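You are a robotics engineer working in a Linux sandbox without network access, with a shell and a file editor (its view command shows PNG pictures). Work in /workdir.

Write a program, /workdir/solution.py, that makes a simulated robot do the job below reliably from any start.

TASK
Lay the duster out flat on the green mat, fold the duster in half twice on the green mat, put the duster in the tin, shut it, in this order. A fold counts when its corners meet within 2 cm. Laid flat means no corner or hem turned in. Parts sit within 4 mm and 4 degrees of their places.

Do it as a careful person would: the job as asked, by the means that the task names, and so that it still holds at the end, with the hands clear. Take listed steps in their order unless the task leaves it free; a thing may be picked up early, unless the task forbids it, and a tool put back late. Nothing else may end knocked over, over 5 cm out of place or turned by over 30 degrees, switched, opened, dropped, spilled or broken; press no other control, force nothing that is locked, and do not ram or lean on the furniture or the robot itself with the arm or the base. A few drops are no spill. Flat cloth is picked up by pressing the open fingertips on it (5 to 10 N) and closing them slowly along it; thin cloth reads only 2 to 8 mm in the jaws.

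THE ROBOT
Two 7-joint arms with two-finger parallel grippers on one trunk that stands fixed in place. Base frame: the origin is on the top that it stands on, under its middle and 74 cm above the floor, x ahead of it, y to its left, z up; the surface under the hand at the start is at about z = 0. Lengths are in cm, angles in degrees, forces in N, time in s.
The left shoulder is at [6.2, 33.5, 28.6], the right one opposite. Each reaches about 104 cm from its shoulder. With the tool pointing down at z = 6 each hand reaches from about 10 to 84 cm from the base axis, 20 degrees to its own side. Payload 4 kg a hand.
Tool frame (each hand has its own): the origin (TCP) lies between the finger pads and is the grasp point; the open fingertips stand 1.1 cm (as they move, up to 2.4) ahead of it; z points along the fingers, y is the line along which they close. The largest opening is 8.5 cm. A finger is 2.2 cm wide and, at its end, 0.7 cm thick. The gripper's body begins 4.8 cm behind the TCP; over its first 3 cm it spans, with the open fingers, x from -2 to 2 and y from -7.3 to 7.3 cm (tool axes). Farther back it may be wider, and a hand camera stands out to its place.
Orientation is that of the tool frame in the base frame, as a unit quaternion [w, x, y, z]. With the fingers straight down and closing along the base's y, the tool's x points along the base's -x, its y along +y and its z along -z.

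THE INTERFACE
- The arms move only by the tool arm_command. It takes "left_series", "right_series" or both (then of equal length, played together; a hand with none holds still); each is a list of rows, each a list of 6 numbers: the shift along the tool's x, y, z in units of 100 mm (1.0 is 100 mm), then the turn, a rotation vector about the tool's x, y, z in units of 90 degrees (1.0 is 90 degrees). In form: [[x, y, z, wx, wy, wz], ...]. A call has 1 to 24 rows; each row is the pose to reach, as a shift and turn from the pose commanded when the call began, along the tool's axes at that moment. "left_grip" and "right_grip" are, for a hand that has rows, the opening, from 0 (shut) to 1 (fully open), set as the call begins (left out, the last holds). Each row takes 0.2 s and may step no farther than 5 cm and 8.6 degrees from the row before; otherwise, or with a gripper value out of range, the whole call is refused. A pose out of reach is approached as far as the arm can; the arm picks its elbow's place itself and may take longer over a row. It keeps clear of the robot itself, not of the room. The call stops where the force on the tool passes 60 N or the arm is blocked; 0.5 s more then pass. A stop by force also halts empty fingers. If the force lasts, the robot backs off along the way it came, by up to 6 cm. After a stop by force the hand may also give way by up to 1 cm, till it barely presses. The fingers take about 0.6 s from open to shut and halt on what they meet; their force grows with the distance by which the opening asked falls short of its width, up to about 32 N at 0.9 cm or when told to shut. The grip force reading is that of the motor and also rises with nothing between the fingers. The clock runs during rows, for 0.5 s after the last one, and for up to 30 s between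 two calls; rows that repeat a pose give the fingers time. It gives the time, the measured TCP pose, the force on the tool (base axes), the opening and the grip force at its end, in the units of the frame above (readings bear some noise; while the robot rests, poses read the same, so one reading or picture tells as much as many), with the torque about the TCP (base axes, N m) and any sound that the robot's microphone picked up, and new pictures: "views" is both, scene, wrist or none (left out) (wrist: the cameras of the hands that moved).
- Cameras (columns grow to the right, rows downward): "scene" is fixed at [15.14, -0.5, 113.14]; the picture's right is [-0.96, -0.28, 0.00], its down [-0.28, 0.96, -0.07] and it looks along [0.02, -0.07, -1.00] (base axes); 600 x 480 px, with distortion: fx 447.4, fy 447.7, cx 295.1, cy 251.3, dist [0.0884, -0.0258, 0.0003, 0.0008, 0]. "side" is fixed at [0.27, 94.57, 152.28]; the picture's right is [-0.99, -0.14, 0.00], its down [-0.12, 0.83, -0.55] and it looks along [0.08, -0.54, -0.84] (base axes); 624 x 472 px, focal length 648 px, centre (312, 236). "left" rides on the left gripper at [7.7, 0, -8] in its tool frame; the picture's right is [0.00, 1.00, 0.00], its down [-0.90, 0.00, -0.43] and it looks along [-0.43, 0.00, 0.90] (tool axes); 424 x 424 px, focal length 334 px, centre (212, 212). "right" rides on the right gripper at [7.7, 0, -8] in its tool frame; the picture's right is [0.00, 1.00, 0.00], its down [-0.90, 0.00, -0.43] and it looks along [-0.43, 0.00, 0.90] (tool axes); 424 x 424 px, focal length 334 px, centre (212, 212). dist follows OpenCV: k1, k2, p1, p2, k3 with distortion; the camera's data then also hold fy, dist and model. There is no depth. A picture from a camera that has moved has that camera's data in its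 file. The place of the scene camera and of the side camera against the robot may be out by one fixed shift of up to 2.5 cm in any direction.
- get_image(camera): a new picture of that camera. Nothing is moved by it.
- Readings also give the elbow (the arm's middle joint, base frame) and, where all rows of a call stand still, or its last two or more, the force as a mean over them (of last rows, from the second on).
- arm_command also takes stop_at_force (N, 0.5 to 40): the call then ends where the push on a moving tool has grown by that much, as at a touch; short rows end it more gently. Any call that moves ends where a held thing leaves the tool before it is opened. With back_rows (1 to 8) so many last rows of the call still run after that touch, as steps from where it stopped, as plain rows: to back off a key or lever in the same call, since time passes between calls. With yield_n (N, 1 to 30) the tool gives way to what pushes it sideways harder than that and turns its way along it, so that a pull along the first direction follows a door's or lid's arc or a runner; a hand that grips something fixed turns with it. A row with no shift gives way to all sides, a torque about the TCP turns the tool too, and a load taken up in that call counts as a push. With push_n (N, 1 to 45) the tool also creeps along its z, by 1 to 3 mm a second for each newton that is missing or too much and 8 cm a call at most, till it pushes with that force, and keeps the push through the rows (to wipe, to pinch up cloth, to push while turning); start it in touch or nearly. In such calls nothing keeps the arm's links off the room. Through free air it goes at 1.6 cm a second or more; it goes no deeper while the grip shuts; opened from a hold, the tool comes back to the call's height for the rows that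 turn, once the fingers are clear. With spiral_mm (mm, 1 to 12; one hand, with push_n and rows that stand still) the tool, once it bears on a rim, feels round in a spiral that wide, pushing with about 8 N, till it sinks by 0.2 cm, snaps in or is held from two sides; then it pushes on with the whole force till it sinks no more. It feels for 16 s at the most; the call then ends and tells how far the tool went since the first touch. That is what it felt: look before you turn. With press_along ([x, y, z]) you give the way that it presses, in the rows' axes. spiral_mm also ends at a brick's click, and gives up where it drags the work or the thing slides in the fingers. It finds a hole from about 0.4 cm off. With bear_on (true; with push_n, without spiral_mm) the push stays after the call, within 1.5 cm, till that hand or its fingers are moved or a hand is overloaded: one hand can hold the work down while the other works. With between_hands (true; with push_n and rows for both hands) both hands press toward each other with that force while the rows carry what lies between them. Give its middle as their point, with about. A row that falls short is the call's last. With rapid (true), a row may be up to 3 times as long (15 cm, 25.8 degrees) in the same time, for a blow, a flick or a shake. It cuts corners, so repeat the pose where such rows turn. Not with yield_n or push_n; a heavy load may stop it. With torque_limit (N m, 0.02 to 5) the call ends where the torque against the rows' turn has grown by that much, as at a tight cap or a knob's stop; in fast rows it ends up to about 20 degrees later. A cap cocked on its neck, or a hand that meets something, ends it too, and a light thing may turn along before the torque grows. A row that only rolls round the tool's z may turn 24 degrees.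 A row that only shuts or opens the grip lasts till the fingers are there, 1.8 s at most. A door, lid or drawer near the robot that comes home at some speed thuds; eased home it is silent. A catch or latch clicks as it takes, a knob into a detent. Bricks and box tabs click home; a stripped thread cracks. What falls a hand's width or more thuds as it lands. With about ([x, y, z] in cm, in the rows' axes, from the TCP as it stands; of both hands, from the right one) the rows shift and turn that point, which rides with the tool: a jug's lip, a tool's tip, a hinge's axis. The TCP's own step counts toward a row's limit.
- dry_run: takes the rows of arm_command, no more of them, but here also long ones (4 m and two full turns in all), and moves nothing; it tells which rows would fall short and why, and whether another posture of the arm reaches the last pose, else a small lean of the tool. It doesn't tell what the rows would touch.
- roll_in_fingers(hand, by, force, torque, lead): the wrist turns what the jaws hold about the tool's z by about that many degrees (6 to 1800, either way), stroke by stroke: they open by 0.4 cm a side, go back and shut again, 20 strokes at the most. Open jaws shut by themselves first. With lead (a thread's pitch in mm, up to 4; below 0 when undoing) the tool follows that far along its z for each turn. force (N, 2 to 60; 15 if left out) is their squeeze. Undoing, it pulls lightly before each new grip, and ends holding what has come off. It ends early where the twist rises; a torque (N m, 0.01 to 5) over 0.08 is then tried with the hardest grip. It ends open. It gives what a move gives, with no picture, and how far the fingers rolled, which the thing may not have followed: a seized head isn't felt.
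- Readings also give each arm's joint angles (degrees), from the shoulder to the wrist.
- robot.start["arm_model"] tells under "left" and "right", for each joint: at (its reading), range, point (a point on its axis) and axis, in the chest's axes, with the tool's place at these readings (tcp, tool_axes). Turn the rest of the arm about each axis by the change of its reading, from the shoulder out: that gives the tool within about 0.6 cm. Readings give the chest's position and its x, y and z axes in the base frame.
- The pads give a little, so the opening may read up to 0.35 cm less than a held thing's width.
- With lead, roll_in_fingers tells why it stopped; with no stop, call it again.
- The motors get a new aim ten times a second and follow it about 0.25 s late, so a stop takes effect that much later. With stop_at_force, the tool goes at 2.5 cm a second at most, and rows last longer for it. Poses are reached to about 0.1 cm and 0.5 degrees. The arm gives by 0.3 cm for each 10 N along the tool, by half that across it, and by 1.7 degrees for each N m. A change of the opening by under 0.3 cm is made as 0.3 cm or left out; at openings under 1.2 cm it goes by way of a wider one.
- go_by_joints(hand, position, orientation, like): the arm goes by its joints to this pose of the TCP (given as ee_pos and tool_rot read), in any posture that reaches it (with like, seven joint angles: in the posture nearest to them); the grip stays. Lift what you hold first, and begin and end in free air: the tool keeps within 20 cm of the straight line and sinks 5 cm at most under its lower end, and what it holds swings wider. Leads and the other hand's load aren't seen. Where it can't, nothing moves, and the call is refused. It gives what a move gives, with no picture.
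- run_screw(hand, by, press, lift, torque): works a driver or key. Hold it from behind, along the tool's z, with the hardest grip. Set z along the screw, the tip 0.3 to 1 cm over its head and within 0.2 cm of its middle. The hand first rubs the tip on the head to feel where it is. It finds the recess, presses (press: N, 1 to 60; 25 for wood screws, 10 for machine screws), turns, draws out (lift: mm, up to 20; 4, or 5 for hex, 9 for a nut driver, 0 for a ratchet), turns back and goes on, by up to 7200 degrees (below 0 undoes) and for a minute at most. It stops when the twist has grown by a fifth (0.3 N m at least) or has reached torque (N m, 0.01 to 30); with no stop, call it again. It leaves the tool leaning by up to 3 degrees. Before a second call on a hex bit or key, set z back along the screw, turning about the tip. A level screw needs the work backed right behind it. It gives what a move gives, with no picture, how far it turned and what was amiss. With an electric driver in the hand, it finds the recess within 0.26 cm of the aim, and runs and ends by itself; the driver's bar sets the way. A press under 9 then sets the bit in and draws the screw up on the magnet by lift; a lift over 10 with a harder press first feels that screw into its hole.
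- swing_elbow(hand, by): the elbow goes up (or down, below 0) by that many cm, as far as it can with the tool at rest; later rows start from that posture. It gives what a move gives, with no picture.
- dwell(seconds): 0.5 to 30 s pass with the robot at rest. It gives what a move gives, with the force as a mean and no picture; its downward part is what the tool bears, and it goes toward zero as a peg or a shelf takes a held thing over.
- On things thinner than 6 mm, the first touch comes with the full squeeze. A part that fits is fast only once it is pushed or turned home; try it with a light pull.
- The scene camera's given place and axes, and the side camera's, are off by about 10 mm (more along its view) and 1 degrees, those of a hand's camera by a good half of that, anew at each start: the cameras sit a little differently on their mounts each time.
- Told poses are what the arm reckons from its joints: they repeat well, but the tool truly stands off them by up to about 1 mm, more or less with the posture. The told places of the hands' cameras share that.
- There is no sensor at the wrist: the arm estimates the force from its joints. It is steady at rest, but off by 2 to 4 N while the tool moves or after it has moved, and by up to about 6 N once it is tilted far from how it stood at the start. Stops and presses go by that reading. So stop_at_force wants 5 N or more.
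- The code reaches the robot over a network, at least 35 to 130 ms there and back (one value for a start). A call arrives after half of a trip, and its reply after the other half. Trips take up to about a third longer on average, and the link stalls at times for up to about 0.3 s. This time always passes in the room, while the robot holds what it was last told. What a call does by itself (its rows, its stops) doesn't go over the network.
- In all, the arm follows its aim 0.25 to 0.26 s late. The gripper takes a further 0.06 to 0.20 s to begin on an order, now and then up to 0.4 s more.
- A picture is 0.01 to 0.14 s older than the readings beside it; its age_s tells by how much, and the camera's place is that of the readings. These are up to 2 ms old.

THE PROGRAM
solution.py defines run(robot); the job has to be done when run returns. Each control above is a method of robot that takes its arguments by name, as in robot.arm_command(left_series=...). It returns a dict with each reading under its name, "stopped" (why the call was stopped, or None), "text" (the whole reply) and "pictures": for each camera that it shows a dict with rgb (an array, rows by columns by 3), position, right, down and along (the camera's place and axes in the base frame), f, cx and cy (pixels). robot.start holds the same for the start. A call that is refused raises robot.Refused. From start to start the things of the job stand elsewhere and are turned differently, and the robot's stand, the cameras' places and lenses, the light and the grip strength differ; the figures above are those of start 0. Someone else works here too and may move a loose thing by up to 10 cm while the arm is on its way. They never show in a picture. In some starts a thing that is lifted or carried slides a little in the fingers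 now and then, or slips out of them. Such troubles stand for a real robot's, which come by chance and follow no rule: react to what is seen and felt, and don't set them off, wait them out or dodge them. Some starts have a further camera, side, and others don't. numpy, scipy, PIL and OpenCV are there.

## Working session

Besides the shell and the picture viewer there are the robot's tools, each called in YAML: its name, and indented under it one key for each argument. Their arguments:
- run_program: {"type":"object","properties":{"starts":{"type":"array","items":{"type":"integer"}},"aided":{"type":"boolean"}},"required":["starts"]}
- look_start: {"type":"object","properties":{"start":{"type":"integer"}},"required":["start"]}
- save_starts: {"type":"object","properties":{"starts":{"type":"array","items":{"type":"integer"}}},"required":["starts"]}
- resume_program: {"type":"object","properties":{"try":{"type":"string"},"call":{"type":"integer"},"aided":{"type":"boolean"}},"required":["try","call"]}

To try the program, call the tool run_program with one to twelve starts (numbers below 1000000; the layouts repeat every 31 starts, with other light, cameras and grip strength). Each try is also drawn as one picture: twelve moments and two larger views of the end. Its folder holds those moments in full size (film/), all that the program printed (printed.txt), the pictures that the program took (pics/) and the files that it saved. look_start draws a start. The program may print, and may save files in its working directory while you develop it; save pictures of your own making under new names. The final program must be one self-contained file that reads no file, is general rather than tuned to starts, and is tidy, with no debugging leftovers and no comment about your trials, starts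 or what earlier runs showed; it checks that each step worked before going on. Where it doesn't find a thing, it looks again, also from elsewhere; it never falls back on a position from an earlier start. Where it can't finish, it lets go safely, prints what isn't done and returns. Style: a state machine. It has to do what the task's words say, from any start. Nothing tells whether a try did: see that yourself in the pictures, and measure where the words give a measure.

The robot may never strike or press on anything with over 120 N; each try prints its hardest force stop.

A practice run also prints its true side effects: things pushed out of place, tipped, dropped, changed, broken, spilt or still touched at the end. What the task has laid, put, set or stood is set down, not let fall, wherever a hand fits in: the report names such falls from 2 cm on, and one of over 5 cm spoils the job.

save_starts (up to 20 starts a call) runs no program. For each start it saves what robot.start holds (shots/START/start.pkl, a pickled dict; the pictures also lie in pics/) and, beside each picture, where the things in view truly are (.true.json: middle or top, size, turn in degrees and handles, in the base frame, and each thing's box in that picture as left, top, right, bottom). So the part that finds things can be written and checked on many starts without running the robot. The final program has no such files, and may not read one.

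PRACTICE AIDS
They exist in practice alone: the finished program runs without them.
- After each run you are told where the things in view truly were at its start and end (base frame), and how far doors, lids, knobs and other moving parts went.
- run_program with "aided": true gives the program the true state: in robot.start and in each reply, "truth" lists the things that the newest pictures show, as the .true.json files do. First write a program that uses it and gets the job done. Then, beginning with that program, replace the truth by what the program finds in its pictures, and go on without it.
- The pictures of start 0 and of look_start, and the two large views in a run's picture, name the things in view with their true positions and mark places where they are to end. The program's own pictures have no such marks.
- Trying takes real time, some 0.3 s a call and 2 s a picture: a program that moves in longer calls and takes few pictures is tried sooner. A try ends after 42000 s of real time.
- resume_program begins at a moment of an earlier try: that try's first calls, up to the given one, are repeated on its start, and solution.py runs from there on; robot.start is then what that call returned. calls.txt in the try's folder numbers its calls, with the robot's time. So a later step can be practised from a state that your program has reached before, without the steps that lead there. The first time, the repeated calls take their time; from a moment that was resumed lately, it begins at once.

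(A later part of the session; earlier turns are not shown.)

```bash
cd /workdir && cat dev/work.py dev/flat.py dev/fold.py dev/spy.py dev/x1.py dev/x2.py; cat lg.py v.py w.py
```

```text
# ---------------------------------------------------------------- handling

PARK = {"left": pose((20, 62), 26, 60), "right": pose((46, -36), 24, 0)}
ROOM = [Rect((115, 0), 0, (100, 400), 200), Rect((0, -111), 0, (400, 100), 200), Rect((50, 92), 0, (28, 100), 32)]
TIN_SIDE, TIN_HEIGHT, TIN_WALL = 18.6, 5.0, 0.5
LID_HEIGHT = 1.5
PINCH_DEPTH = 3.0
SPAN = 21.5
LAY_PATH = ((-36, 30), (-31, 24), (-22, 21), (-13, 14), (-4, 6), (0, 1.5))


class Scene:
    """Finds the things and keeps where they were last seen."""

    def __init__(self, arms, eyes):
        self.arms, self.eyes = arms, eyes
        self.mat = self.tin = self.lid = self.duster = None
        arms.boxes = list(ROOM)

    def park(self, *hands):
        for hand in hands:
            if dist(self.arms.where(hand)[:3], PARK[hand][:3]) > 2:
                self.arms.travel(hand, unwound(hand, PARK[hand]))

    def note_boxes(self):
        self.arms.boxes = ROOM + [box for box in (self.tin, self.lid) if box]

    def survey(self):
        """Finds the mat, and by it how the hand cameras sit on their mounts."""
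        overview = self.eyes.snap("scene")
        chart = Chart([overview], "green", (25, 0), 55, 0.5).keep_largest(2.0)
        if chart.area < 600:
            raise Trouble("the mat is not in sight")
        rough = bounding(chart.rim, 0.2)
        corner = max(rough.corners(), key=lambda c: c[0] - c[1])
        near = corner + (rough.centre - corner) * 0.35
        views = {"right": ((rough.centre, 56, 18, 70), (near, 26, 8, -30), (near, 32, 8, 170)),
                 "left": ((near, 32, 8, -140), (near, 26, 8, 50), (rough.centre, 56, 18, -40))}
        sights = []
        for hand, places in views.items():
            self.park(OTHER[hand])
            sights += [(hand, self.eyes.look(hand, *place)) for place in places]
        wide = Chart([sights[0][1], sights[-1][1]], "green", rough.centre, 35, 0.4).keep_largest(1.5)
        self.mat, fixes = calibrate(sights, bounding(wide.rim, 0.2))
        self.eyes.fixes.update(fixes)
        self.duster = Chart([overview], "yellow", (25, -10), 45, 0.5).keep_largest(1.0).rim.mean(0)

    def find_boxes(self):
        """Finds the tin and its lid."""
        sights = [self.eyes.look("right", np.array([36, -22]), 62, 20)]
        for square, knob in find_squares(sights, TIN_SIDE):
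            box, _ = fit_box(sights, square, LID_HEIGHT if knob else TIN_HEIGHT)
            setattr(self, "lid" if knob else "tin", box)
        self.note_boxes()

    def find_duster(self, hand="left"):
        """The duster's whole outline."""
        sights = [self.eyes.look(hand, self.duster, 48, 16)]
        outline = Outline(sights, self.duster, 27)
        self.duster = outline.centre
        return outline


def pinch_options(spot, yaw, twists=(0, -12, 12, -24, 24), most_lean=18):
    """Poses with both fingertips level and the camera's side toward or away from yaw, and their costs."""
    ways = np.array(list(product((0, 180), twists, range(-most_lean, most_lean + 1, 6))))
    poses = np.array([pose(spot, 0.3, yaw + side + twist, lean, yaw + side + twist) for side, twist, lean in ways])
    return poses, (ways[:, 1] / 24)**2 + (ways[:, 2] / 12)**2


class Hands:
    """The ways in which the hands take and move things."""

    def __init__(self, arms, eyes, scene):
        self.arms, self.eyes, self.scene = arms, eyes, scene

    def choose(self, hand, poses, cost, later=(), beside=True):
        """The cheapest of poses that has room and lets the hand turn on to later (place, turn) pairs."""
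        poses = unwound(hand, poses)
        other = self.arms.balls(OTHER[hand]) if beside else None
        room = np.minimum(room_for(hand, poses, self.arms.boxes, other),
                          room_for(hand, poses + 9 * UP, self.arms.boxes, other) + 1)
        rolls = [posture(hand, np.array([pose(xy, 10, yaw + turn) for yaw in poses[:, 3]]))[0][:, 6] for xy, turn in later]
        cost = cost + 2 * np.maximum(2 - room, 0)**2 + sum(np.maximum(abs(q) - 145, 0)**2 / 100 for q in rolls)
        return poses[cost.argmin()], cost.min()

    def tip_pose(self, hand, tip, later=(), beside=True):
        spot = tip.place + PINCH_DEPTH * unit(tip.inward)
        return self.choose(hand, *pinch_options(spot, tip.inward), later, beside)

    def hover(self, hand, p, opening):
        """Takes the hand over pose p, with its camera nearly above the fingertips' place, and looks."""
        over = np.array([p + np.r_[-back * unit(p[3]), 11, 0, 0, 0] for back in (5, 2.5, 0)])
        room = room_for(hand, over, self.arms.boxes, self.arms.balls(OTHER[hand]))
        self.arms.travel(hand, over[np.minimum(room, 1.5).argmax()], grip={hand: opening})
        return self.eyes.snap(hand, close=True)

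    def take_tip(self, hand, tip, later=()):
        """Pinches the duster at a tip; gives the hand's yaw against the tip's inward direction."""
        for _ in range(3):
            p, _ = self.tip_pose(hand, tip, later)
            close = Outline([self.hover(hand, p, 3.6)], tip.place, 9)
            again = min(close.tips, key=lambda t: dist(t.place, tip.place), default=None)
            if again is None or dist(again.place, tip.place) > 3:
                raise Trouble("the duster's corner is not where it was")
            twist = nearest(again.inward - tip.inward, 0)
            p[:2], p[3] = again.place + PINCH_DEPTH * unit(again.inward), p[3] + np.clip(twist, -10, 10)
            tip = again
            self.arms.move({hand: p + 4 * UP})
            if self.arms.pinch(hand, p):
                return p[3] - tip.inward
            self.arms.move({hand: p + 6 * UP}, grip={hand: 3.6})
        raise Trouble("the duster's corner does not come into the fingers")

    def carry(self, routes, **options):
        """Moves hands that hold the duster, and makes sure that they still do."""
        arrived = self.arms.glide(routes, fixed_end=False, step=2.5, **options)
        if min(self.arms.width(hand) for hand in routes) < 0.1:
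            raise Trouble("the duster slipped out of the fingers")
        if not arrived:
            raise Trouble("the hands were stopped on their way")

    def let_go(self, *hands):
        """Sets held cloth down, spreads it with the opening fingers and lifts the hands."""
        for hand in hands:
            p, push = self.arms.where(hand), 4 + np.clip(self.arms.force(hand)[2], -1, 4)
            self.arms.touch({hand: p - UP * (p[2] - 0.2)})
            self.arms.press(hand, push, 5, grip={hand: 4.0})
        self.arms.glide({hand: self.arms.where(hand) + 10 * UP for hand in hands}, fixed_end=False)

    def move_tin(self, goal):
        """Takes the tin by a wall and sets it down at goal."""
        hand, tin = "right", self.scene.tin
        turn = goal.yaw - tin.yaw
        self.arms.boxes = list(ROOM)
        out = tin.yaw + np.repeat([0, 90, 180, 270], 2)
        reach = (TIN_SIDE - TIN_WALL) / 2
        poses = unwound(hand, [pose(tin.centre + reach * unit(a), 2.2, a + s) for a, s in zip(out, [90, -90] * 4)])
        ends = np.array([pose(goal.centre + reach * unit(a + turn), 2.2, p[3] + turn) for a, p in zip(out, poses)])
        room = np.minimum(room_for(hand, poses, ROOM), room_for(hand, ends, ROOM))
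        best = (np.minimum(room, 5) - abs(poses[:, 3] - self.arms.where(hand)[3]) / 200).argmax()
        p, end = poses[best], ends[best]
        self.arms.travel(hand, p + 7 * UP, grip={hand: 3.6})
        self.arms.move({hand: p}, step=1.0, stop_at_force=8)
        self.arms.hold([hand], 4, grip={hand: 0})
        self.arms.move({hand: [p + 1.5 * UP, end + 1.5 * UP]}, step=1.5, turn=5, views="wrist")
        self.arms.move({hand: end - 0.3 * UP}, step=0.5, stop_at_force=6)
        self.arms.hold([hand], 3, grip={hand: 3.0})
        self.arms.move({hand: end + 9 * UP})
        self.scene.tin = goal
        self.scene.note_boxes()


# ---------------------------------------------------------------- laying flat

POSTS = (((6, 33), 4.7), ((0, 0), 5.4), ((6, -33), 4.7))


def spare(sheet, mat):
    """How far (cm) a sheet lies inside the mat and off the robot's feet."""
    feet = [sheet.outside(np.array(centre)) - radius for centre, radius in POSTS]
    return min(0.5 - mat.outside(sheet.corners()).max(), *feet)


def resting_place(sheet, mat):
    """The place on the mat that has room for a sheet and takes the least turning."""
    def cost(v):
        return -min(spare(Rect(v[:2], v[2], sheet.size), mat), 1.5) + ((v[2] - sheet.yaw) / 40)**2 + dist(v[:2], sheet.centre) / 200
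    fits = [minimize(cost, np.r_[mat.centre, sheet.yaw + turn], method="Nelder-Mead",
                     options={"initial_simplex": np.r_[mat.centre, sheet.yaw + turn] + np.eye(4, 3) * 3, "xatol": 0.05})
            for turn in (-30, 0, 30)]
    v = min(fits, key=lambda fit: fit.fun).x
    return Rect(v[:2], v[2], sheet.size)


class Spreader:
    """Opens and places the duster by pressing the fingertips on it and sliding them."""

    def __init__(self, hands):
        self.hands, self.arms, self.scene = hands, hands.arms, hands.scene

    def slide(self, outline, spot, inward, stops, opening=2.0):
        """Slides the cloth at spot through stops of (place, turn); the fingertips stand across inward."""
        arms = self.arms
        options = {}
        for hand in HANDS:
            poses, cost = pinch_options(spot, inward, most_lean=30)
            options[hand] = self.hands.choose(hand, poses, cost + 2 * (hand == "left"), stops[-1:], beside=False)
        hand = min(options, key=lambda h: options[h][1])
        p = options[hand][0]
        self.scene.park(OTHER[hand])
        if Outline([self.hands.hover(hand, p, opening)], spot, 9).differs(outline):
            raise Trouble("the duster has been moved")
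        arms.move({hand: [p + 4 * UP, p + UP]}, step=2.5)
        push = 5 + np.clip(arms.force(hand)[2], -1, 4)
        arms.touch({hand: p})
        arms.press(hand, push, 2)
        start = arms.where(hand)
        route = [np.r_[place, start[2], start[3] + turn, Rot.from_euler("z", turn, degrees=True).apply(np.r_[start[4:], 0])[:2]]
                 for place, turn in stops]
        rows = arms.trace(arms.steer({hand: route}, fixed_end=False), 1.8, 6)
        arms.play(rows, push_n=float(push), press_along=(-arms.tcp(hand)[1][2]).tolist())
        arms.glide({hand: arms.where(hand) + 10 * UP}, fixed_end=False)

    def tug(self, outline, sheet, goal):
        """Pulls the corner that lies farthest inside its place out to it."""
        tips = [outline.tip_near(c, 4) for c in sheet.corners()]
        places = np.array([c if t is None else t.place for t, c in zip(tips, sheet.corners())])
        outward = np.array([unit(goal.yaw + 45 + 90 * k) for k in range(4)])
        wanted = goal.corners() - places
        k = ((wanted * outward).sum(1) + 0.5 * np.linalg.norm(wanted, axis=1)).argmax()
        inward = sheet.yaw + 225 + 90 * k
        self.slide(outline, places[k] + 3.2 * unit(inward), inward, [(goal.corners()[k] - 3.2 * outward[k], goal.yaw - sheet.yaw)])


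# ---------------------------------------------------------------- folding

class Folder:
    """Folds the duster by lifting it along a middle line and laying the hanging halves down together."""

    def __init__(self, hands):
        self.hands, self.arms, self.scene = hands, hands.arms, hands.scene

    def take_line(self, outline, ends, turn):
        """Pinches the cloth at the ends of a line, given by hand."""
        arms, along = self.arms, heading(ends["left"] - ends["right"])
        poses = {}
        span = dist(*ends.values())
        for hand, out in (("right", along + 180), ("left", along)):
            lean = np.clip((20 - span) * 1.2, 0, 20)
            p = unwound(hand, pose(ends[hand], 0.4, out, lean, out))
            poses[hand] = p
        self.poses = poses
        for hand in ("right", "left"):
            p = poses[hand]
            arms.travel(hand, p + 7 * UP + np.r_[3 * unit(p[3]), 0, 0, 0, 0], grip={hand: 3.6})
            self.hands.eyes.snap(hand, close=True)
        for hand in ("right", "left"):
            arms.move({hand: poses[hand] + 3 * UP})
            if not arms.pinch(hand, poses[hand], opening=self.opening, push=self.push, views="wrist"):
                raise Trouble("the duster does not come into the fingers")
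        here = {hand: arms.where(hand) for hand in HANDS}
        self.span = dist(here["left"][:2], here["right"][:2])
        self.middle = (here["left"][:2] + here["right"][:2]) / 2
        self.along = nearest(heading(here["left"][:2] - here["right"][:2]), along)
        self.yaws = {hand: here[hand][3] - self.along for hand in HANDS}
        self.apart = lean

    def go(self, stops, **options):
        """Moves the held line through stops of (middle, height, heading of the line, lean to its right)."""
        routes = {}
        for hand, side in (("right", -1), ("left", 1)):
            routes[hand] = [np.r_[middle + side * self.span / 2 * unit(along), z, along + self.yaws[hand],
                                  side * self.apart * unit(along) + lean * unit(along - 90)]
                            for middle, z, along, lean in stops]
        self.hands.carry(routes, **options)


import pickle as _pk, time as _tm
class Spy:
    def __init__(s,r):
        s._r=r; s.start=r.start; s.Refused=r.Refused; s.n=0; s.t0=_tm.time(); s.f=open('log.txt','w'); s.truth={}; s._keep(r.start)
    def note(s,*a): print(*a,file=s.f,flush=True)
    def _keep(s,r):
        for t in r.get('truth',[]) or []: s.truth[t['name']]=t
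        if r.get('pictures'):
            d=dict(r); d['pictures']={c:dict(p,rgb=cv2.imencode('.png',p['rgb'])[1]) for c,p in r['pictures'].items()}
            _pk.dump(d,open(f'r{s.n:03d}.pkl','wb'))
            for t in r.get('truth',[]) or []:
                if t['name']=='duster': s.note('    T',t['own_corners'],'top',t['top_z'],'open',t['lies_open'],{k:v for k,v in t.items() if k not in('name','own_corners','top_z','lies_open','corners','box','centre')} or '')
    def __getattr__(s,name):
        def f(**k):
            s.n+=1
            try: r=getattr(s._r,name)(**k)
            except s.Refused as e: s.note(s.n,name,'REFUSED',e); raise
            o={a:b for a,b in k.items() if not a.endswith('series') and a not in('press_along','orientation','like') and b!='none'}
            s.note(s.n,name[:4],f"t={r.get('time')} real={_tm.time()-s.t0:.0f}",o,(r.get('stopped') or '')[:110], r['text'][:300] if name=='dry_run' else [l for l in r['text'].split('\n') if 'reach' in l] or '')
            for h in HANDS:
                if (h+'_series' in k or k.get('hand')==h) and h+'_ee_pos' in r:
                    s.note('   ',h[0],r[h+'_ee_pos'],'F',r[h+'_wrist_force'],'w',r[h+'_grip_width'],r[h+'_finger_force'],'q',[round(x) for x in r[h+'_joint angles']],'e',[round(x) for x in r[h+'_elbow']])
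            s._keep(r)
            return r
        return f

import os
def startno(): return int(os.getcwd().split('start')[-1])
def corners(robot): return np.array(robot.truth['duster']['own_corners'])
_play=Arms.play
def play(self,rows,*a,**k):
    m=self.margin(rows)
    if len(m)>6 or m.min()<1: self.robot.note('  margin',m.min().round(1),'at',m.argmin(),'of',len(m),{h:np.round(r[-1]).tolist() for h,r in rows.items()})
    if m.min()<1 and os.environ.get('V'):
        for i in range(len(m)):
            if m[i]<1: print(self.robot.n+1,i,m[i].round(1),[(h[0],rows[h][i].round().astype(int).tolist(),float(clearance(h,rows[h][i],self.boxes).round(1)[0]),int(joint_margin(h,rows[h][i])[0])) for h in rows])
    return _play(self,rows,*a,**k)
Arms.play=play
def parking(sc,keep):
    keep=keep+[sc.lid]+ROOM[:2]
    best=None
    for x in np.arange(-6,26,1.0):
        for y in np.arange(-26,8,1.0):
            for t in np.r_[0,nearest(-sc.tin.yaw,0,90)]:
                r=Rect(sc.tin.centre+[x,y],sc.tin.yaw+t,TIN_SIDE,TIN_HEIGHT); c=r.corners(); e=np.vstack([c,(c+np.roll(c,1,0))/2])
                cost=np.hypot(x,y)+abs(t)/10
                if best is None or cost<best[0]:
                    cost+=20*sum(max(0,1-min(k.outside(e).min(),r.outside(k.corners()).min()))*(1 if i<len(keep)-3 else 10) for i,k in enumerate(keep))
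                    if best is None or cost<best[0]: best=cost,r
    return best
def whole(robot,sc,hand):
    sc.park(OTHER[hand]); sc.duster=np.array(robot.truth['duster']['centre'][:2]); o=sc.find_duster(hand); return o,corners(robot)[:,:2]
def near_tip(robot,o,c):
    t=min(o.tips,key=lambda t:dist(t.place,c)); robot.note('tip',c,t.place.round(1),round(t.quality,2),round(t.inward)); return t
def setup(robot):
    robot=Spy(robot); a=Arms(robot); e=Eyes(robot,a); sc=Scene(a,e); H=Hands(a,e,sc)
    f=f'/workdir/cal{startno()}.pkl'
    if robot.start['time']>1:
        e.gains,e.fixes,m,t,l=_pk.load(open(f,'rb')); sc.mat,sc.tin,sc.lid=[Rect(**x) for x in (m,t,l)]; sc.note_boxes()
    return robot,a,e,sc,H
def prelude(robot,a,e,sc,H):
    a.set_posture('right',PARK['right'])
    sc.survey(); o=sc.find_duster(); sc.park('left'); sc.find_boxes()
    cost,goal=parking(sc,[Rect((22,10),0,(42,56)),Rect((31,19),0,(62,42))]); robot.note('tin',sc.tin.centre,sc.tin.yaw,'->',goal.centre,goal.yaw)
    if cost>0: H.move_tin(goal)
    sc.park('right')
    _pk.dump((e.gains,e.fixes,*[vars(x) for x in (sc.mat,sc.tin,sc.lid)]),open('cal.pkl','wb'))
    return o
def runno(): return int(os.path.basename(os.getcwd())[:3]) if 'fake' not in os.getcwd() else int(os.environ.get('RUN',0))
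def see(robot,sc,hand='right'):
    sc.park(OTHER[hand]); sc.duster=np.array(robot.truth['duster']['centre'][:2]) if sc.duster is None else sc.duster
    return sc.find_duster(hand)
# compact log: lg.py run from to
import sys,re
L=open(f'/workdir/runs/{sys.argv[1]}/log.txt').read().split('\n');a,b=int(sys.argv[2]),int(sys.argv[3]);n=0;out=''
for l in L:
    m=re.match(r'(\d+) \w+ t=(\S+) real=\d+ (\{.*?\})(.*)',l)
    if m:
        n=int(m[1])
        if a<=n<=b:
            o=re.sub(r"'views': '\w+',? ?|'position.*\]|[{}']",'',m[3]);o=re.sub(r'(\.\d\d)\d+',r'\1',o)
            out+=f"\n{n} t{m[2]} {o} "+('STOP' if 'stopped in' in m[4] and 'force on the tool ch' in m[4] else m[4].strip()[:150])
    elif a<=n<=b:
        if re.match(r'    [lr] ',l): out+=' |'+re.sub(r',| q .*','',l.strip()) if len(sys.argv)<5 else ' |'+l.strip().replace(',','')
        elif l.startswith('  margin'): out+=' M'+l.split()[1]
        elif l.startswith('    T'): out+='\n   '+l.strip().replace(',','')
        else: out+=' # '+l
print(out)
# v.py cols H run:n:cam ...   (cam: l r s d)
import sys;from ld import *
cols,H=int(sys.argv[1]),int(sys.argv[2]);ims=[];C=dict(l='left',r='right',s='scene',d='side')
run=None
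for a in sys.argv[3:]:
    if '_' in a: run=a;continue
    n=int(a.rstrip('lrsd'))
    for c in a.lstrip('0123456789'):
        im=ld(run,n)['pictures'][C[c]]['rgb'][:,:,::-1]
        im=cv2.resize(im,(int(im.shape[1]*H/im.shape[0]),H),interpolation=cv2.INTER_AREA if H<im.shape[0] else cv2.INTER_CUBIC)
        cv2.putText(im,f'{run[:3]}.{run[9:]} {n}{c}',(3,14),0,.5,(0,0,255),1);ims.append(im)
rows=[np.hstack(ims[i:i+cols]) for i in range(0,len(ims),cols)]
W=max(r.shape[1] for r in rows)
cv2.imwrite('/workdir/m.png',np.vstack([np.pad(r,((0,0),(0,W-r.shape[1]),(0,0))) for r in rows]))
# w.py SIZE cx,cy,reach runs...: calibrated top-down pictures of all high wrist looks after 'MARK first'
from off import *
import pickle,os
size=int(sys.argv[1]); cx,cy,reach=map(float,sys.argv[2].split(',')); rows=[]
for run in sys.argv[3:]:
    only=None
    if ':' in run: run,only=run.split(':'); only=[int(v) for v in only.split(',')]
    f=f'runs/{run}/cal.pkl'
    if os.path.exists(f): os.system(f'cp {f} cal{run.split("start")[1]}.pkl')
    g,fx,*_=pickle.load(open(f'cal{run.split("start")[1]}.pkl','rb'))
    S,T=replay(run,fx,only); ims=[]
    for (n,c),s in S.items():
        if only or (c in HANDS and s.place[2]>38 and (n>24 or ld(run,0)['time']>1)):
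            d=s.truth.get('duster'); cen=d['centre'][:2] if cx==0 else (cx,cy)
            o=Outline([s],cen,reach); o.hems=lambda:[]
            ims.append(draw(s,o,d and np.array(d['own_corners']),f"{run[:3]}.{run[9:]} {n}{c[0]} {d and d['lies_open']} a{o.area/784:.2f} @{np.round(cen).astype(int)}",size))
    rows.append(ims)
cols=int(os.environ.get('C',max(map(len,rows)))); ims=[]
for r in rows: ims+=r+[np.zeros((size,size,3),np.uint8)]*(0 if 'C' in os.environ else cols-len(r))
show(ims,cols)
```

```bash
cd /workdir && python3 lg.py 023_start35 1 30; python3 lg.py 024_start35 1 60
```

```text
1 t289.8 right_grip: 0.36  |r [19.36 15.01 13.72] F [-0.1 -2.7 -1.1] w 3.1 0.0
2 t290.6   |r [19.36 15.0 13.76] F [0.3 -2.6 -1.3] w 3.1 0.1
   T [[20.6 -0.8 1.8] [21.1 -1.2 0.3] [19.5 25.9 0.3] [19.5 26.1 0.5]] top 2.1 open 0.51 # edge -2.1330028291780914e-07 1.1486571769208188e-06
3 t292.4   |r [20.23 20.03 3.7] F [-0.4 0.1 -1.5] w 3.1 0.2
   T [[20.6 -0.8 1.8] [21.1 -1.2 0.3] [19.5 25.9 0.3] [19.5 26.1 0.5]] top 2.1 open 0.51
4 t293.9 stop_at_force: 5 STOP |r [20.27 20.01 2.67] F [-0.2 -1.2 2.0] w 3.1 0.2
5 t295.0 push_n: 4.0  |r [20.28 20.03 2.66] F [-0.4 -2.2 4.5] w 3.1 1.0
6 t296.0 right_grip: 0.25, push_n: 4.0  |r [20.67 20.03 2.71] F [-1.1 -0.3 2.4] w 2.2 0.0
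   T [[20.6 -0.8 1.8] [21.1 -1.2 0.3] [19.5 25.9 0.4] [19.5 26.0 0.5]] top 2.1 open 0.5
7 t297.0 right_grip: 0.15, push_n: 4.0  |r [20.86 20.1 2.78] F [-3.7 -0.3 4.8] w 1.22 1.9
   T [[20.6 -0.7 1.7] [21.1 -1.2 0.3] [19.4 25.8 0.3] [19.4 25.4 0.5]] top 2.1 open 0.49
8 t298.5 right_grip: 0.0, push_n: 4.0  |r [21.36 20.1 2.83] F [-3.2 0.2 4.9] w 0.5 5.8
   T [[20.4 -0.6 1.7] [21.1 -1.2 0.3] [19.5 25.8 0.3] [19.4 25.0 0.5]] top 2.1 open 0.49
9 t299.9 right_grip: 0.0  |r [21.61 19.98 3.13] F [-0.5 -1.2 -1.5] w 0.22 31.1
   T [[20.4 -0.6 1.7] [21.1 -1.2 0.3] [19.5 25.8 0.3] [18.9 24.0 0.5]] top 2.2 open 0.47
10 t301.0   |r [21.56 20.01 9.16] F [-0.9 -0.7 -1.0] w 0.22 31.3
   T [[17.7 1.1 1.7] [21.1 -1.2 0.3] [19.5 25.8 0.4] [18.5 23.1 5.7]] top 8.0 open 0.47
11 t302.1   |r [21.66 19.96 3.08] F [2.7 -0.8 -1.1] w 0.22 30.9
12 t303.5 right_grip: 0.35  |r [21.66 19.94 3.06] F [2.4 -0.9 -1.9] w 2.99 0.2
13 t304.7   |r [21.56 20.02 12.12] F [1.6 -1.2 -2.3] w 2.99 0.0
   T [[17.6 1.2 1.5] [21.1 -1.2 0.3] [19.5 25.8 0.3] [19.3 24.3 0.7]] top 2.7 open 0.51 M5.8
14 t307.9 right_grip: 0.36  |r [31.99 -1.17 13.77] F [-0.2 0.4 -1.2] w 2.99 0.1
15 t308.8   |r [31.98 -1.12 13.74] F [-0.4 0.5 -1.2] w 2.99 0.0
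   T [[17.6 1.2 1.5] [21.1 -1.2 0.3] [19.5 25.8 0.3] [19.3 24.3 0.7]] top 2.7 open 0.51 # edge -0.02270579013629711 0.03849071389536692
16 t310.7   |r [26.91 -0.33 3.67] F [0.6 -0.4 -0.5] w 2.99 0.0
   T [[17.6 1.2 1.5] [21.1 -1.2 0.3] [19.5 25.8 0.3] [19.3 24.3 0.7]] top 2.7 open 0.51
17 t312.3 stop_at_force: 5 STOP |r [27.06 -0.21 2.67] F [0.9 -1.1 1.7] w 2.99 0.0
18 t313.3 push_n: 4.5  |r [27.06 -0.23 2.65] F [1.9 -1.5 4.1] w 2.99 0.4
19 t314.4 right_grip: 0.25, push_n: 4.5  |r [27.06 0.16 2.72] F [-1.7 -1.9 3.9] w 2.23 0.0
   T [[17.6 1.2 1.5] [21.1 -1.2 0.3] [19.5 25.8 0.3] [19.3 24.3 0.7]] top 2.7 open 0.51
20 t315.4 right_grip: 0.15, push_n: 4.5  |r [27.04 0.53 2.78] F [0.7 -1.8 6.8] w 1.33 2.6
   T [[17.9 1.5 2.0] [21.4 -1.2 0.3] [19.5 25.8 0.3] [19.3 24.3 0.7]] top 2.7 open 0.5
21 t316.9 right_grip: 0.0, push_n: 4.5  |r [27.09 0.96 2.79] F [-0.7 -3.0 5.2] w 0.36 6.3
   T [[18.0 1.7 2.1] [21.9 -1.2 0.3] [19.5 25.8 0.3] [19.3 24.3 0.7]] top 2.7 open 0.49
22 t317.8 right_grip: 0.0  |r [27.03 1.04 3.18] F [-1.1 0.7 -0.1] w 0.36 5.1
   T [[18.0 1.4 1.9] [22.0 -1.2 0.3] [19.5 25.8 0.3] [19.3 24.3 0.7]] top 2.7 open 0.49
23 t318.8   |r [26.98 1.07 9.24] F [0.5 -1.2 -0.9] w 0.32 5.5
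   T [[17.8 2.8 6.0] [22.5 -1.4 5.2] [19.5 24.9 0.3] [19.3 23.5 0.8]] top 8.2 open 0.46
24 t320.1   |r [27.05 7.1 15.18] F [-0.6 -0.3 -2.0] w 0.32 5.1
   T [[17.9 7.4 11.5] [23.2 3.7 12.2] [19.5 24.9 0.3] [19.3 23.5 0.8]] top 14.1 open 0.36 # 

1 t291.0 right_grip: 0.36  |r [31.81 9.4 25.77] F [-1.5 0.2 -0.6] w 3.1 0.0
2 t295.2 right_grip: 0.36  |r [33.75 6.95 13.7] F [3.5 -1.3 -1.1] w 3.1 0.0
3 t296.0   |r [33.75 6.96 13.72] F [3.6 -1.3 -1.1] w 3.1 0.0
   T [[20.6 -0.8 1.8] [21.1 -1.2 0.3] [19.5 25.9 0.3] [19.5 26.1 0.5]] top 2.1 open 0.51 # edge 0.0516899824712823 0.04687549703058872
4 t297.8   |r [32.73 2.04 3.64] F [-0.3 -1.1 -0.8] w 3.1 0.1
   T [[20.6 -0.8 1.8] [21.1 -1.2 0.3] [19.5 25.9 0.3] [19.5 26.1 0.5]] top 2.1 open 0.51
5 t299.4 stop_at_force: 5 STOP |r [32.87 2.02 2.66] F [0.9 -0.1 0.7] w 3.1 1.0
6 t300.4 push_n: 4.2  |r [32.88 2.02 2.63] F [-0.9 -1.2 8.2] w 3.13 1.5
7 t301.5 right_grip: 0.25, push_n: 4.2  |r [32.46 2.05 2.7] F [-2.4 -2.1 6.4] w 2.27 1.2
   T [[20.6 -0.8 1.8] [21.1 -1.2 0.3] [19.5 25.9 0.3] [19.5 26.1 0.5]] top 2.2 open 0.51
8 t302.5 right_grip: 0.15, push_n: 4.2  |r [32.15 2.05 2.79] F [4.0 -1.4 2.1] w 1.3 0.2
   T [[20.7 -0.8 1.7] [21.1 -1.2 0.3] [19.5 25.9 0.3] [19.5 26.1 0.5]] top 2.3 open 0.5
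9 t304.0 right_grip: 0.0, push_n: 4.2  |r [31.53 2.29 2.85] F [-0.2 2.9 4.3] w 0.25 31.1
   T [[20.8 -1.0 1.8] [20.9 -1.3 0.3] [19.6 25.8 0.4] [19.7 25.9 0.5]] top 2.1 open 0.49
10 t304.8 right_grip: 0.0  |r [31.51 2.05 3.1] F [1.2 0.3 -0.9] w 0.25 30.8
   T [[20.7 -1.2 1.7] [20.8 -1.4 0.3] [19.8 25.7 0.4] [19.8 25.8 0.6]] top 2.4 open 0.48
11 t310.2 hand: left,   |l [33.53 18.04 18.27] F [-0.2 0.1 0.4] w 2.48 0.0
12 t311.2 left_grip: 0.36  |l [33.58 17.98 13.7] F [-0.1 0.6 0.4] w 3.1 0.1
13 t312.1   |l [33.54 17.96 13.7] F [-0.5 0.6 0.5] w 3.1 0.1
   T [[20.7 -1.2 1.7] [20.8 -1.4 0.3] [19.8 25.7 0.4] [19.8 25.8 0.6]] top 2.4 open 0.48 # edge -0.10000000000000145 1.0841859816121693e-16
14 t313.9   |l [32.71 22.95 3.63] F [0.1 -0.7 0.9] w 3.1 0.1
   T [[20.7 -1.2 1.7] [20.8 -1.4 0.3] [19.8 25.7 0.4] [19.8 25.8 0.6]] top 2.4 open 0.48
15 t315.5 stop_at_force: 5 STOP |l [32.76 22.98 2.67] F [-0.1 -0.3 2.4] w 3.1 0.4
16 t316.6 push_n: 5.9  |l [32.77 22.97 2.65] F [-0.5 -0.4 5.5] w 3.1 0.6
17 t317.6 left_grip: 0.25, push_n: 5.9  |l [32.35 23.01 2.71] F [-0.2 0.3 6.2] w 2.2 0.8
   T [[20.7 -1.2 1.7] [20.8 -1.4 0.3] [19.8 25.7 0.4] [19.8 25.7 0.5]] top 2.4 open 0.48
18 t318.6 left_grip: 0.15, push_n: 5.9  |l [32.17 22.96 2.79] F [3.5 0.7 5.6] w 1.33 3.5
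   T [[20.8 -1.1 1.7] [20.8 -1.4 0.3] [19.8 25.7 0.4] [20.4 25.9 0.5]] top 2.4 open 0.48
19 t319.6 left_grip: 0.0, push_n: 5.9  |l [31.69 22.75 3.01] F [-0.6 -7.2 13.0] w 0.32 28.9
   T [[20.8 -1.1 1.7] [20.8 -1.4 0.3] [19.8 25.7 0.4] [20.6 26.0 0.5]] top 2.4 open 0.47
20 t320.4 left_grip: 0.0  |l [31.49 22.97 3.17] F [0.7 -1.7 1.7] w 0.25 30.4
   T [[20.8 -1.0 1.8] [20.8 -1.4 0.3] [19.7 25.7 0.4] [20.5 26.1 0.5]] top 2.4 open 0.46
21 t322.4   |l [31.39 22.98 17.34] F [0.0 -0.2 0.3] w 0.25 30.3 |r [31.38 2.03 17.31] F [0.2 -1.2 -2.4] w 0.25 31.1
   T [[28.7 -0.5 4.7] [30.6 -1.2 2.8] [30.4 26.3 2.4] [27.7 25.9 4.9]] top 16.5 open 0.14
22 t324.1   |l [42.03 23.6 17.25] F [1.0 0.1 0.9] w 0.25 31.1 |r [41.96 2.64 17.27] F [0.5 0.9 -2.7] w 0.25 31.1 M3.2
23 t327.6   |l [24.83 22.7 3.23] F [1.0 0.0 2.0] w 0.25 30.9 |r [24.24 2.55 3.25] F [2.5 0.3 -0.4] w 0.25 30.7
   T [[33.7 -0.7 0.1] [36.2 -0.3 0.3] [36.4 27.1 0.1] [34.0 26.6 0.2]] top 2.7 open 0.45
24 t329.5 left_grip: 0.29, right_grip: 0.29  |l [24.82 22.71 3.24] F [0.2 0.5 0.8] w 2.56 0.1 |r [24.24 2.55 3.25] F [2.3 -0.1 -0.8] w 2.52 0.0
   T [[34.1 -0.7 0.1] [36.8 -0.2 0.2] [37.0 27.2 0.1] [34.4 26.7 0.1]] top 2.6 open 0.49
25 t330.7   |l [23.81 22.67 12.24] F [0.3 -0.4 1.5] w 2.56 0.0 |r [23.28 2.48 12.3] F [1.8 -0.8 -1.7] w 2.52 0.0
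   T [[34.1 -0.7 0.1] [36.8 -0.2 0.2] [37.0 27.3 0.1] [34.4 26.7 0.1]] top 2.5 open 0.5 # MARK laid M3.9
26 t334.5   |l [48.03 30.05 22.19] F [-0.8 -0.7 0.7] w 2.56 0.0 M3.8
27 t337.0 right_grip: 1.0  |r [24.14 14.33 37.84] F [1.4 -0.8 -2.6] w 8.53 0.0
28 t337.8   |r [24.14 14.33 37.79] F [1.3 -1.3 -2.8] w 8.53 0.1
   T [[34.1 -0.7 0.1] [36.8 -0.2 0.2] [37.0 27.3 0.1] [34.4 26.7 0.1]] top 2.5 open 0.5 # [30.34360945 13.34920879] 1.7174747288335288 M3.8
29 t341.5 right_grip: 0.42  |r [22.6 13.68 23.73] F [0.0 -0.4 0.4] w 3.64 0.1
30 t344.9 right_grip: 0.42  |r [21.09 13.11 9.63] F [0.7 -1.0 -1.0] w 3.64 0.1
31 t345.7   |r [21.09 13.11 9.65] F [0.6 -1.0 -1.0] w 3.64 0.0
   T [[34.1 -0.7 0.1] [36.8 -0.2 0.2] [37.0 27.3 0.1] [34.4 26.7 0.1]] top 2.5 open 0.5 M5.2
32 t347.7 left_grip: 0.42  |l [39.49 13.58 9.66] F [1.6 -0.1 0.6] w 3.64 0.0
33 t348.5   |l [39.49 13.63 9.7] F [1.6 -0.1 0.4] w 3.64 0.1
   T [[34.1 -0.7 0.1] [36.8 -0.2 0.2] [37.0 27.3 0.1] [34.4 26.7 0.1]] top 2.5 open 0.5
34 t349.5   |r [23.99 13.18 5.7] F [1.6 -1.7 -1.7] w 3.64 0.1
35 t350.6 right_grip: 0.47  |r [23.98 13.13 3.67] F [0.9 0.3 -1.5] w 4.03 0.1
   T [[34.1 -0.7 0.1] [36.8 -0.2 0.2] [37.0 27.3 0.1] [34.4 26.7 0.1]] top 2.4 open 0.5
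36 t351.8 stop_at_force: 5 STOP |r [24.03 13.26 3.43] F [0.9 0.9 -2.7] w 4.03 0.1
37 t353.0 push_n: 6.0  |r [24.06 13.13 2.68] F [0.1 -0.5 4.0] w 4.07 0.7
38 t355.2 right_grip: 0.0, push_n: 6.0  |r [24.07 13.17 2.86] F [0.7 -1.3 6.2] w 0.22 31.0
   T [[33.8 -0.8 0.1] [35.5 -0.1 0.2] [35.7 26.9 0.1] [34.4 26.7 0.1]] top 2.4 open 0.48
39 t356.2   |l [36.42 13.56 5.64] F [-0.4 0.7 0.3] w 3.64 0.0
40 t357.7 left_grip: 0.47  |l [36.42 13.51 3.68] F [0.7 0.2 -0.4] w 4.03 0.0
   T [[33.8 -0.8 0.1] [35.5 -0.1 0.2] [35.7 26.9 0.1] [34.4 26.7 0.1]] top 2.4 open 0.48
41 t359.3 stop_at_force: 5 STOP |l [36.53 13.48 2.47] F [0.3 -0.9 0.9] w 4.03 0.2
42 t360.5 push_n: 6.6  |l [36.53 13.51 2.43] F [0.5 -1.2 6.9] w 4.07 0.6
43 t367.1 left_grip: 0.0, push_n: 6.6  |l [36.59 13.5 2.61] F [-0.1 1.9 6.7] w 0.25 11.5
   T [[34.9 -0.6 0.1] [37.1 1.2 0.2] [37.0 25.7 0.1] [34.4 26.7 0.1]] top 2.6 open 0.49
44 t368.0 left_grip: 0.0, right_grip: 0.0  |l [36.45 13.6 3.47] F [0.8 -0.1 1.2] w 0.25 11.6 |r [24.05 13.14 3.74] F [1.6 1.5 -1.9] w 0.22 30.2
   T [[34.9 -0.6 0.1] [37.1 1.4 0.2] [37.0 25.7 0.1] [34.4 26.7 0.1]] top 3.2 open 0.48
45 t369.9   |l [36.6 13.4 17.33] F [-0.2 0.2 1.4] w 0.25 11.8 |r [24.05 13.14 17.24] F [0.9 0.1 -0.8] w 0.22 31.0
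   T [[26.2 7.4 0.3] [36.8 12.2 2.9] [36.7 14.4 2.5] [29.8 20.1 0.3]] top 16.4 open 0.16
46 t371.5   |l [30.34 22.62 17.18] F [0.1 -0.1 0.1] w 0.25 11.3 |r [17.75 22.67 17.2] F [0.7 0.3 -1.6] w 0.22 30.9 M2.0
47 t375.1   |l [30.11 4.04 3.27] F [-0.4 0.1 1.0] w 0.25 11.4 |r [17.8 4.87 3.69] F [1.0 1.5 -0.1] w 0.22 30.5
   T [[17.0 16.2 0.3] [30.2 17.1 0.3] [30.3 17.4 0.4] [21.1 22.1 0.3]] top 3.8 open 0.33
48 t376.7 left_grip: 0.29, right_grip: 0.29  |l [30.11 4.03 3.37] F [0.6 -0.7 1.4] w 2.56 0.1 |r [17.8 4.87 3.68] F [1.2 1.5 -1.2] w 2.48 0.0
49 t378.1   |l [30.09 -0.06 12.39] F [0.1 -1.2 1.9] w 2.56 0.0 |r [17.75 0.83 12.6] F [1.8 0.2 -1.6] w 2.48 0.0
   T [[17.0 16.2 0.3] [30.2 17.1 0.3] [30.3 17.4 0.4] [21.2 22.1 0.3]] top 3.7 open 0.34 M3.6
50 t381.8   |l [47.97 29.91 22.34] F [0.6 -0.3 1.0] w 2.56 0.0 M5.5
51 t384.4 right_grip: 1.0  |r [28.94 8.56 37.91] F [0.6 -0.7 -4.3] w 8.53 0.1
52 t385.2   |r [28.99 8.61 37.87] F [0.9 -1.4 -3.3] w 8.53 0.1
   T [[17.0 16.2 0.3] [30.2 17.1 0.3] [30.3 17.4 0.4] [21.2 22.1 0.3]] top 3.7 open 0.34 # MARK folded # 
```

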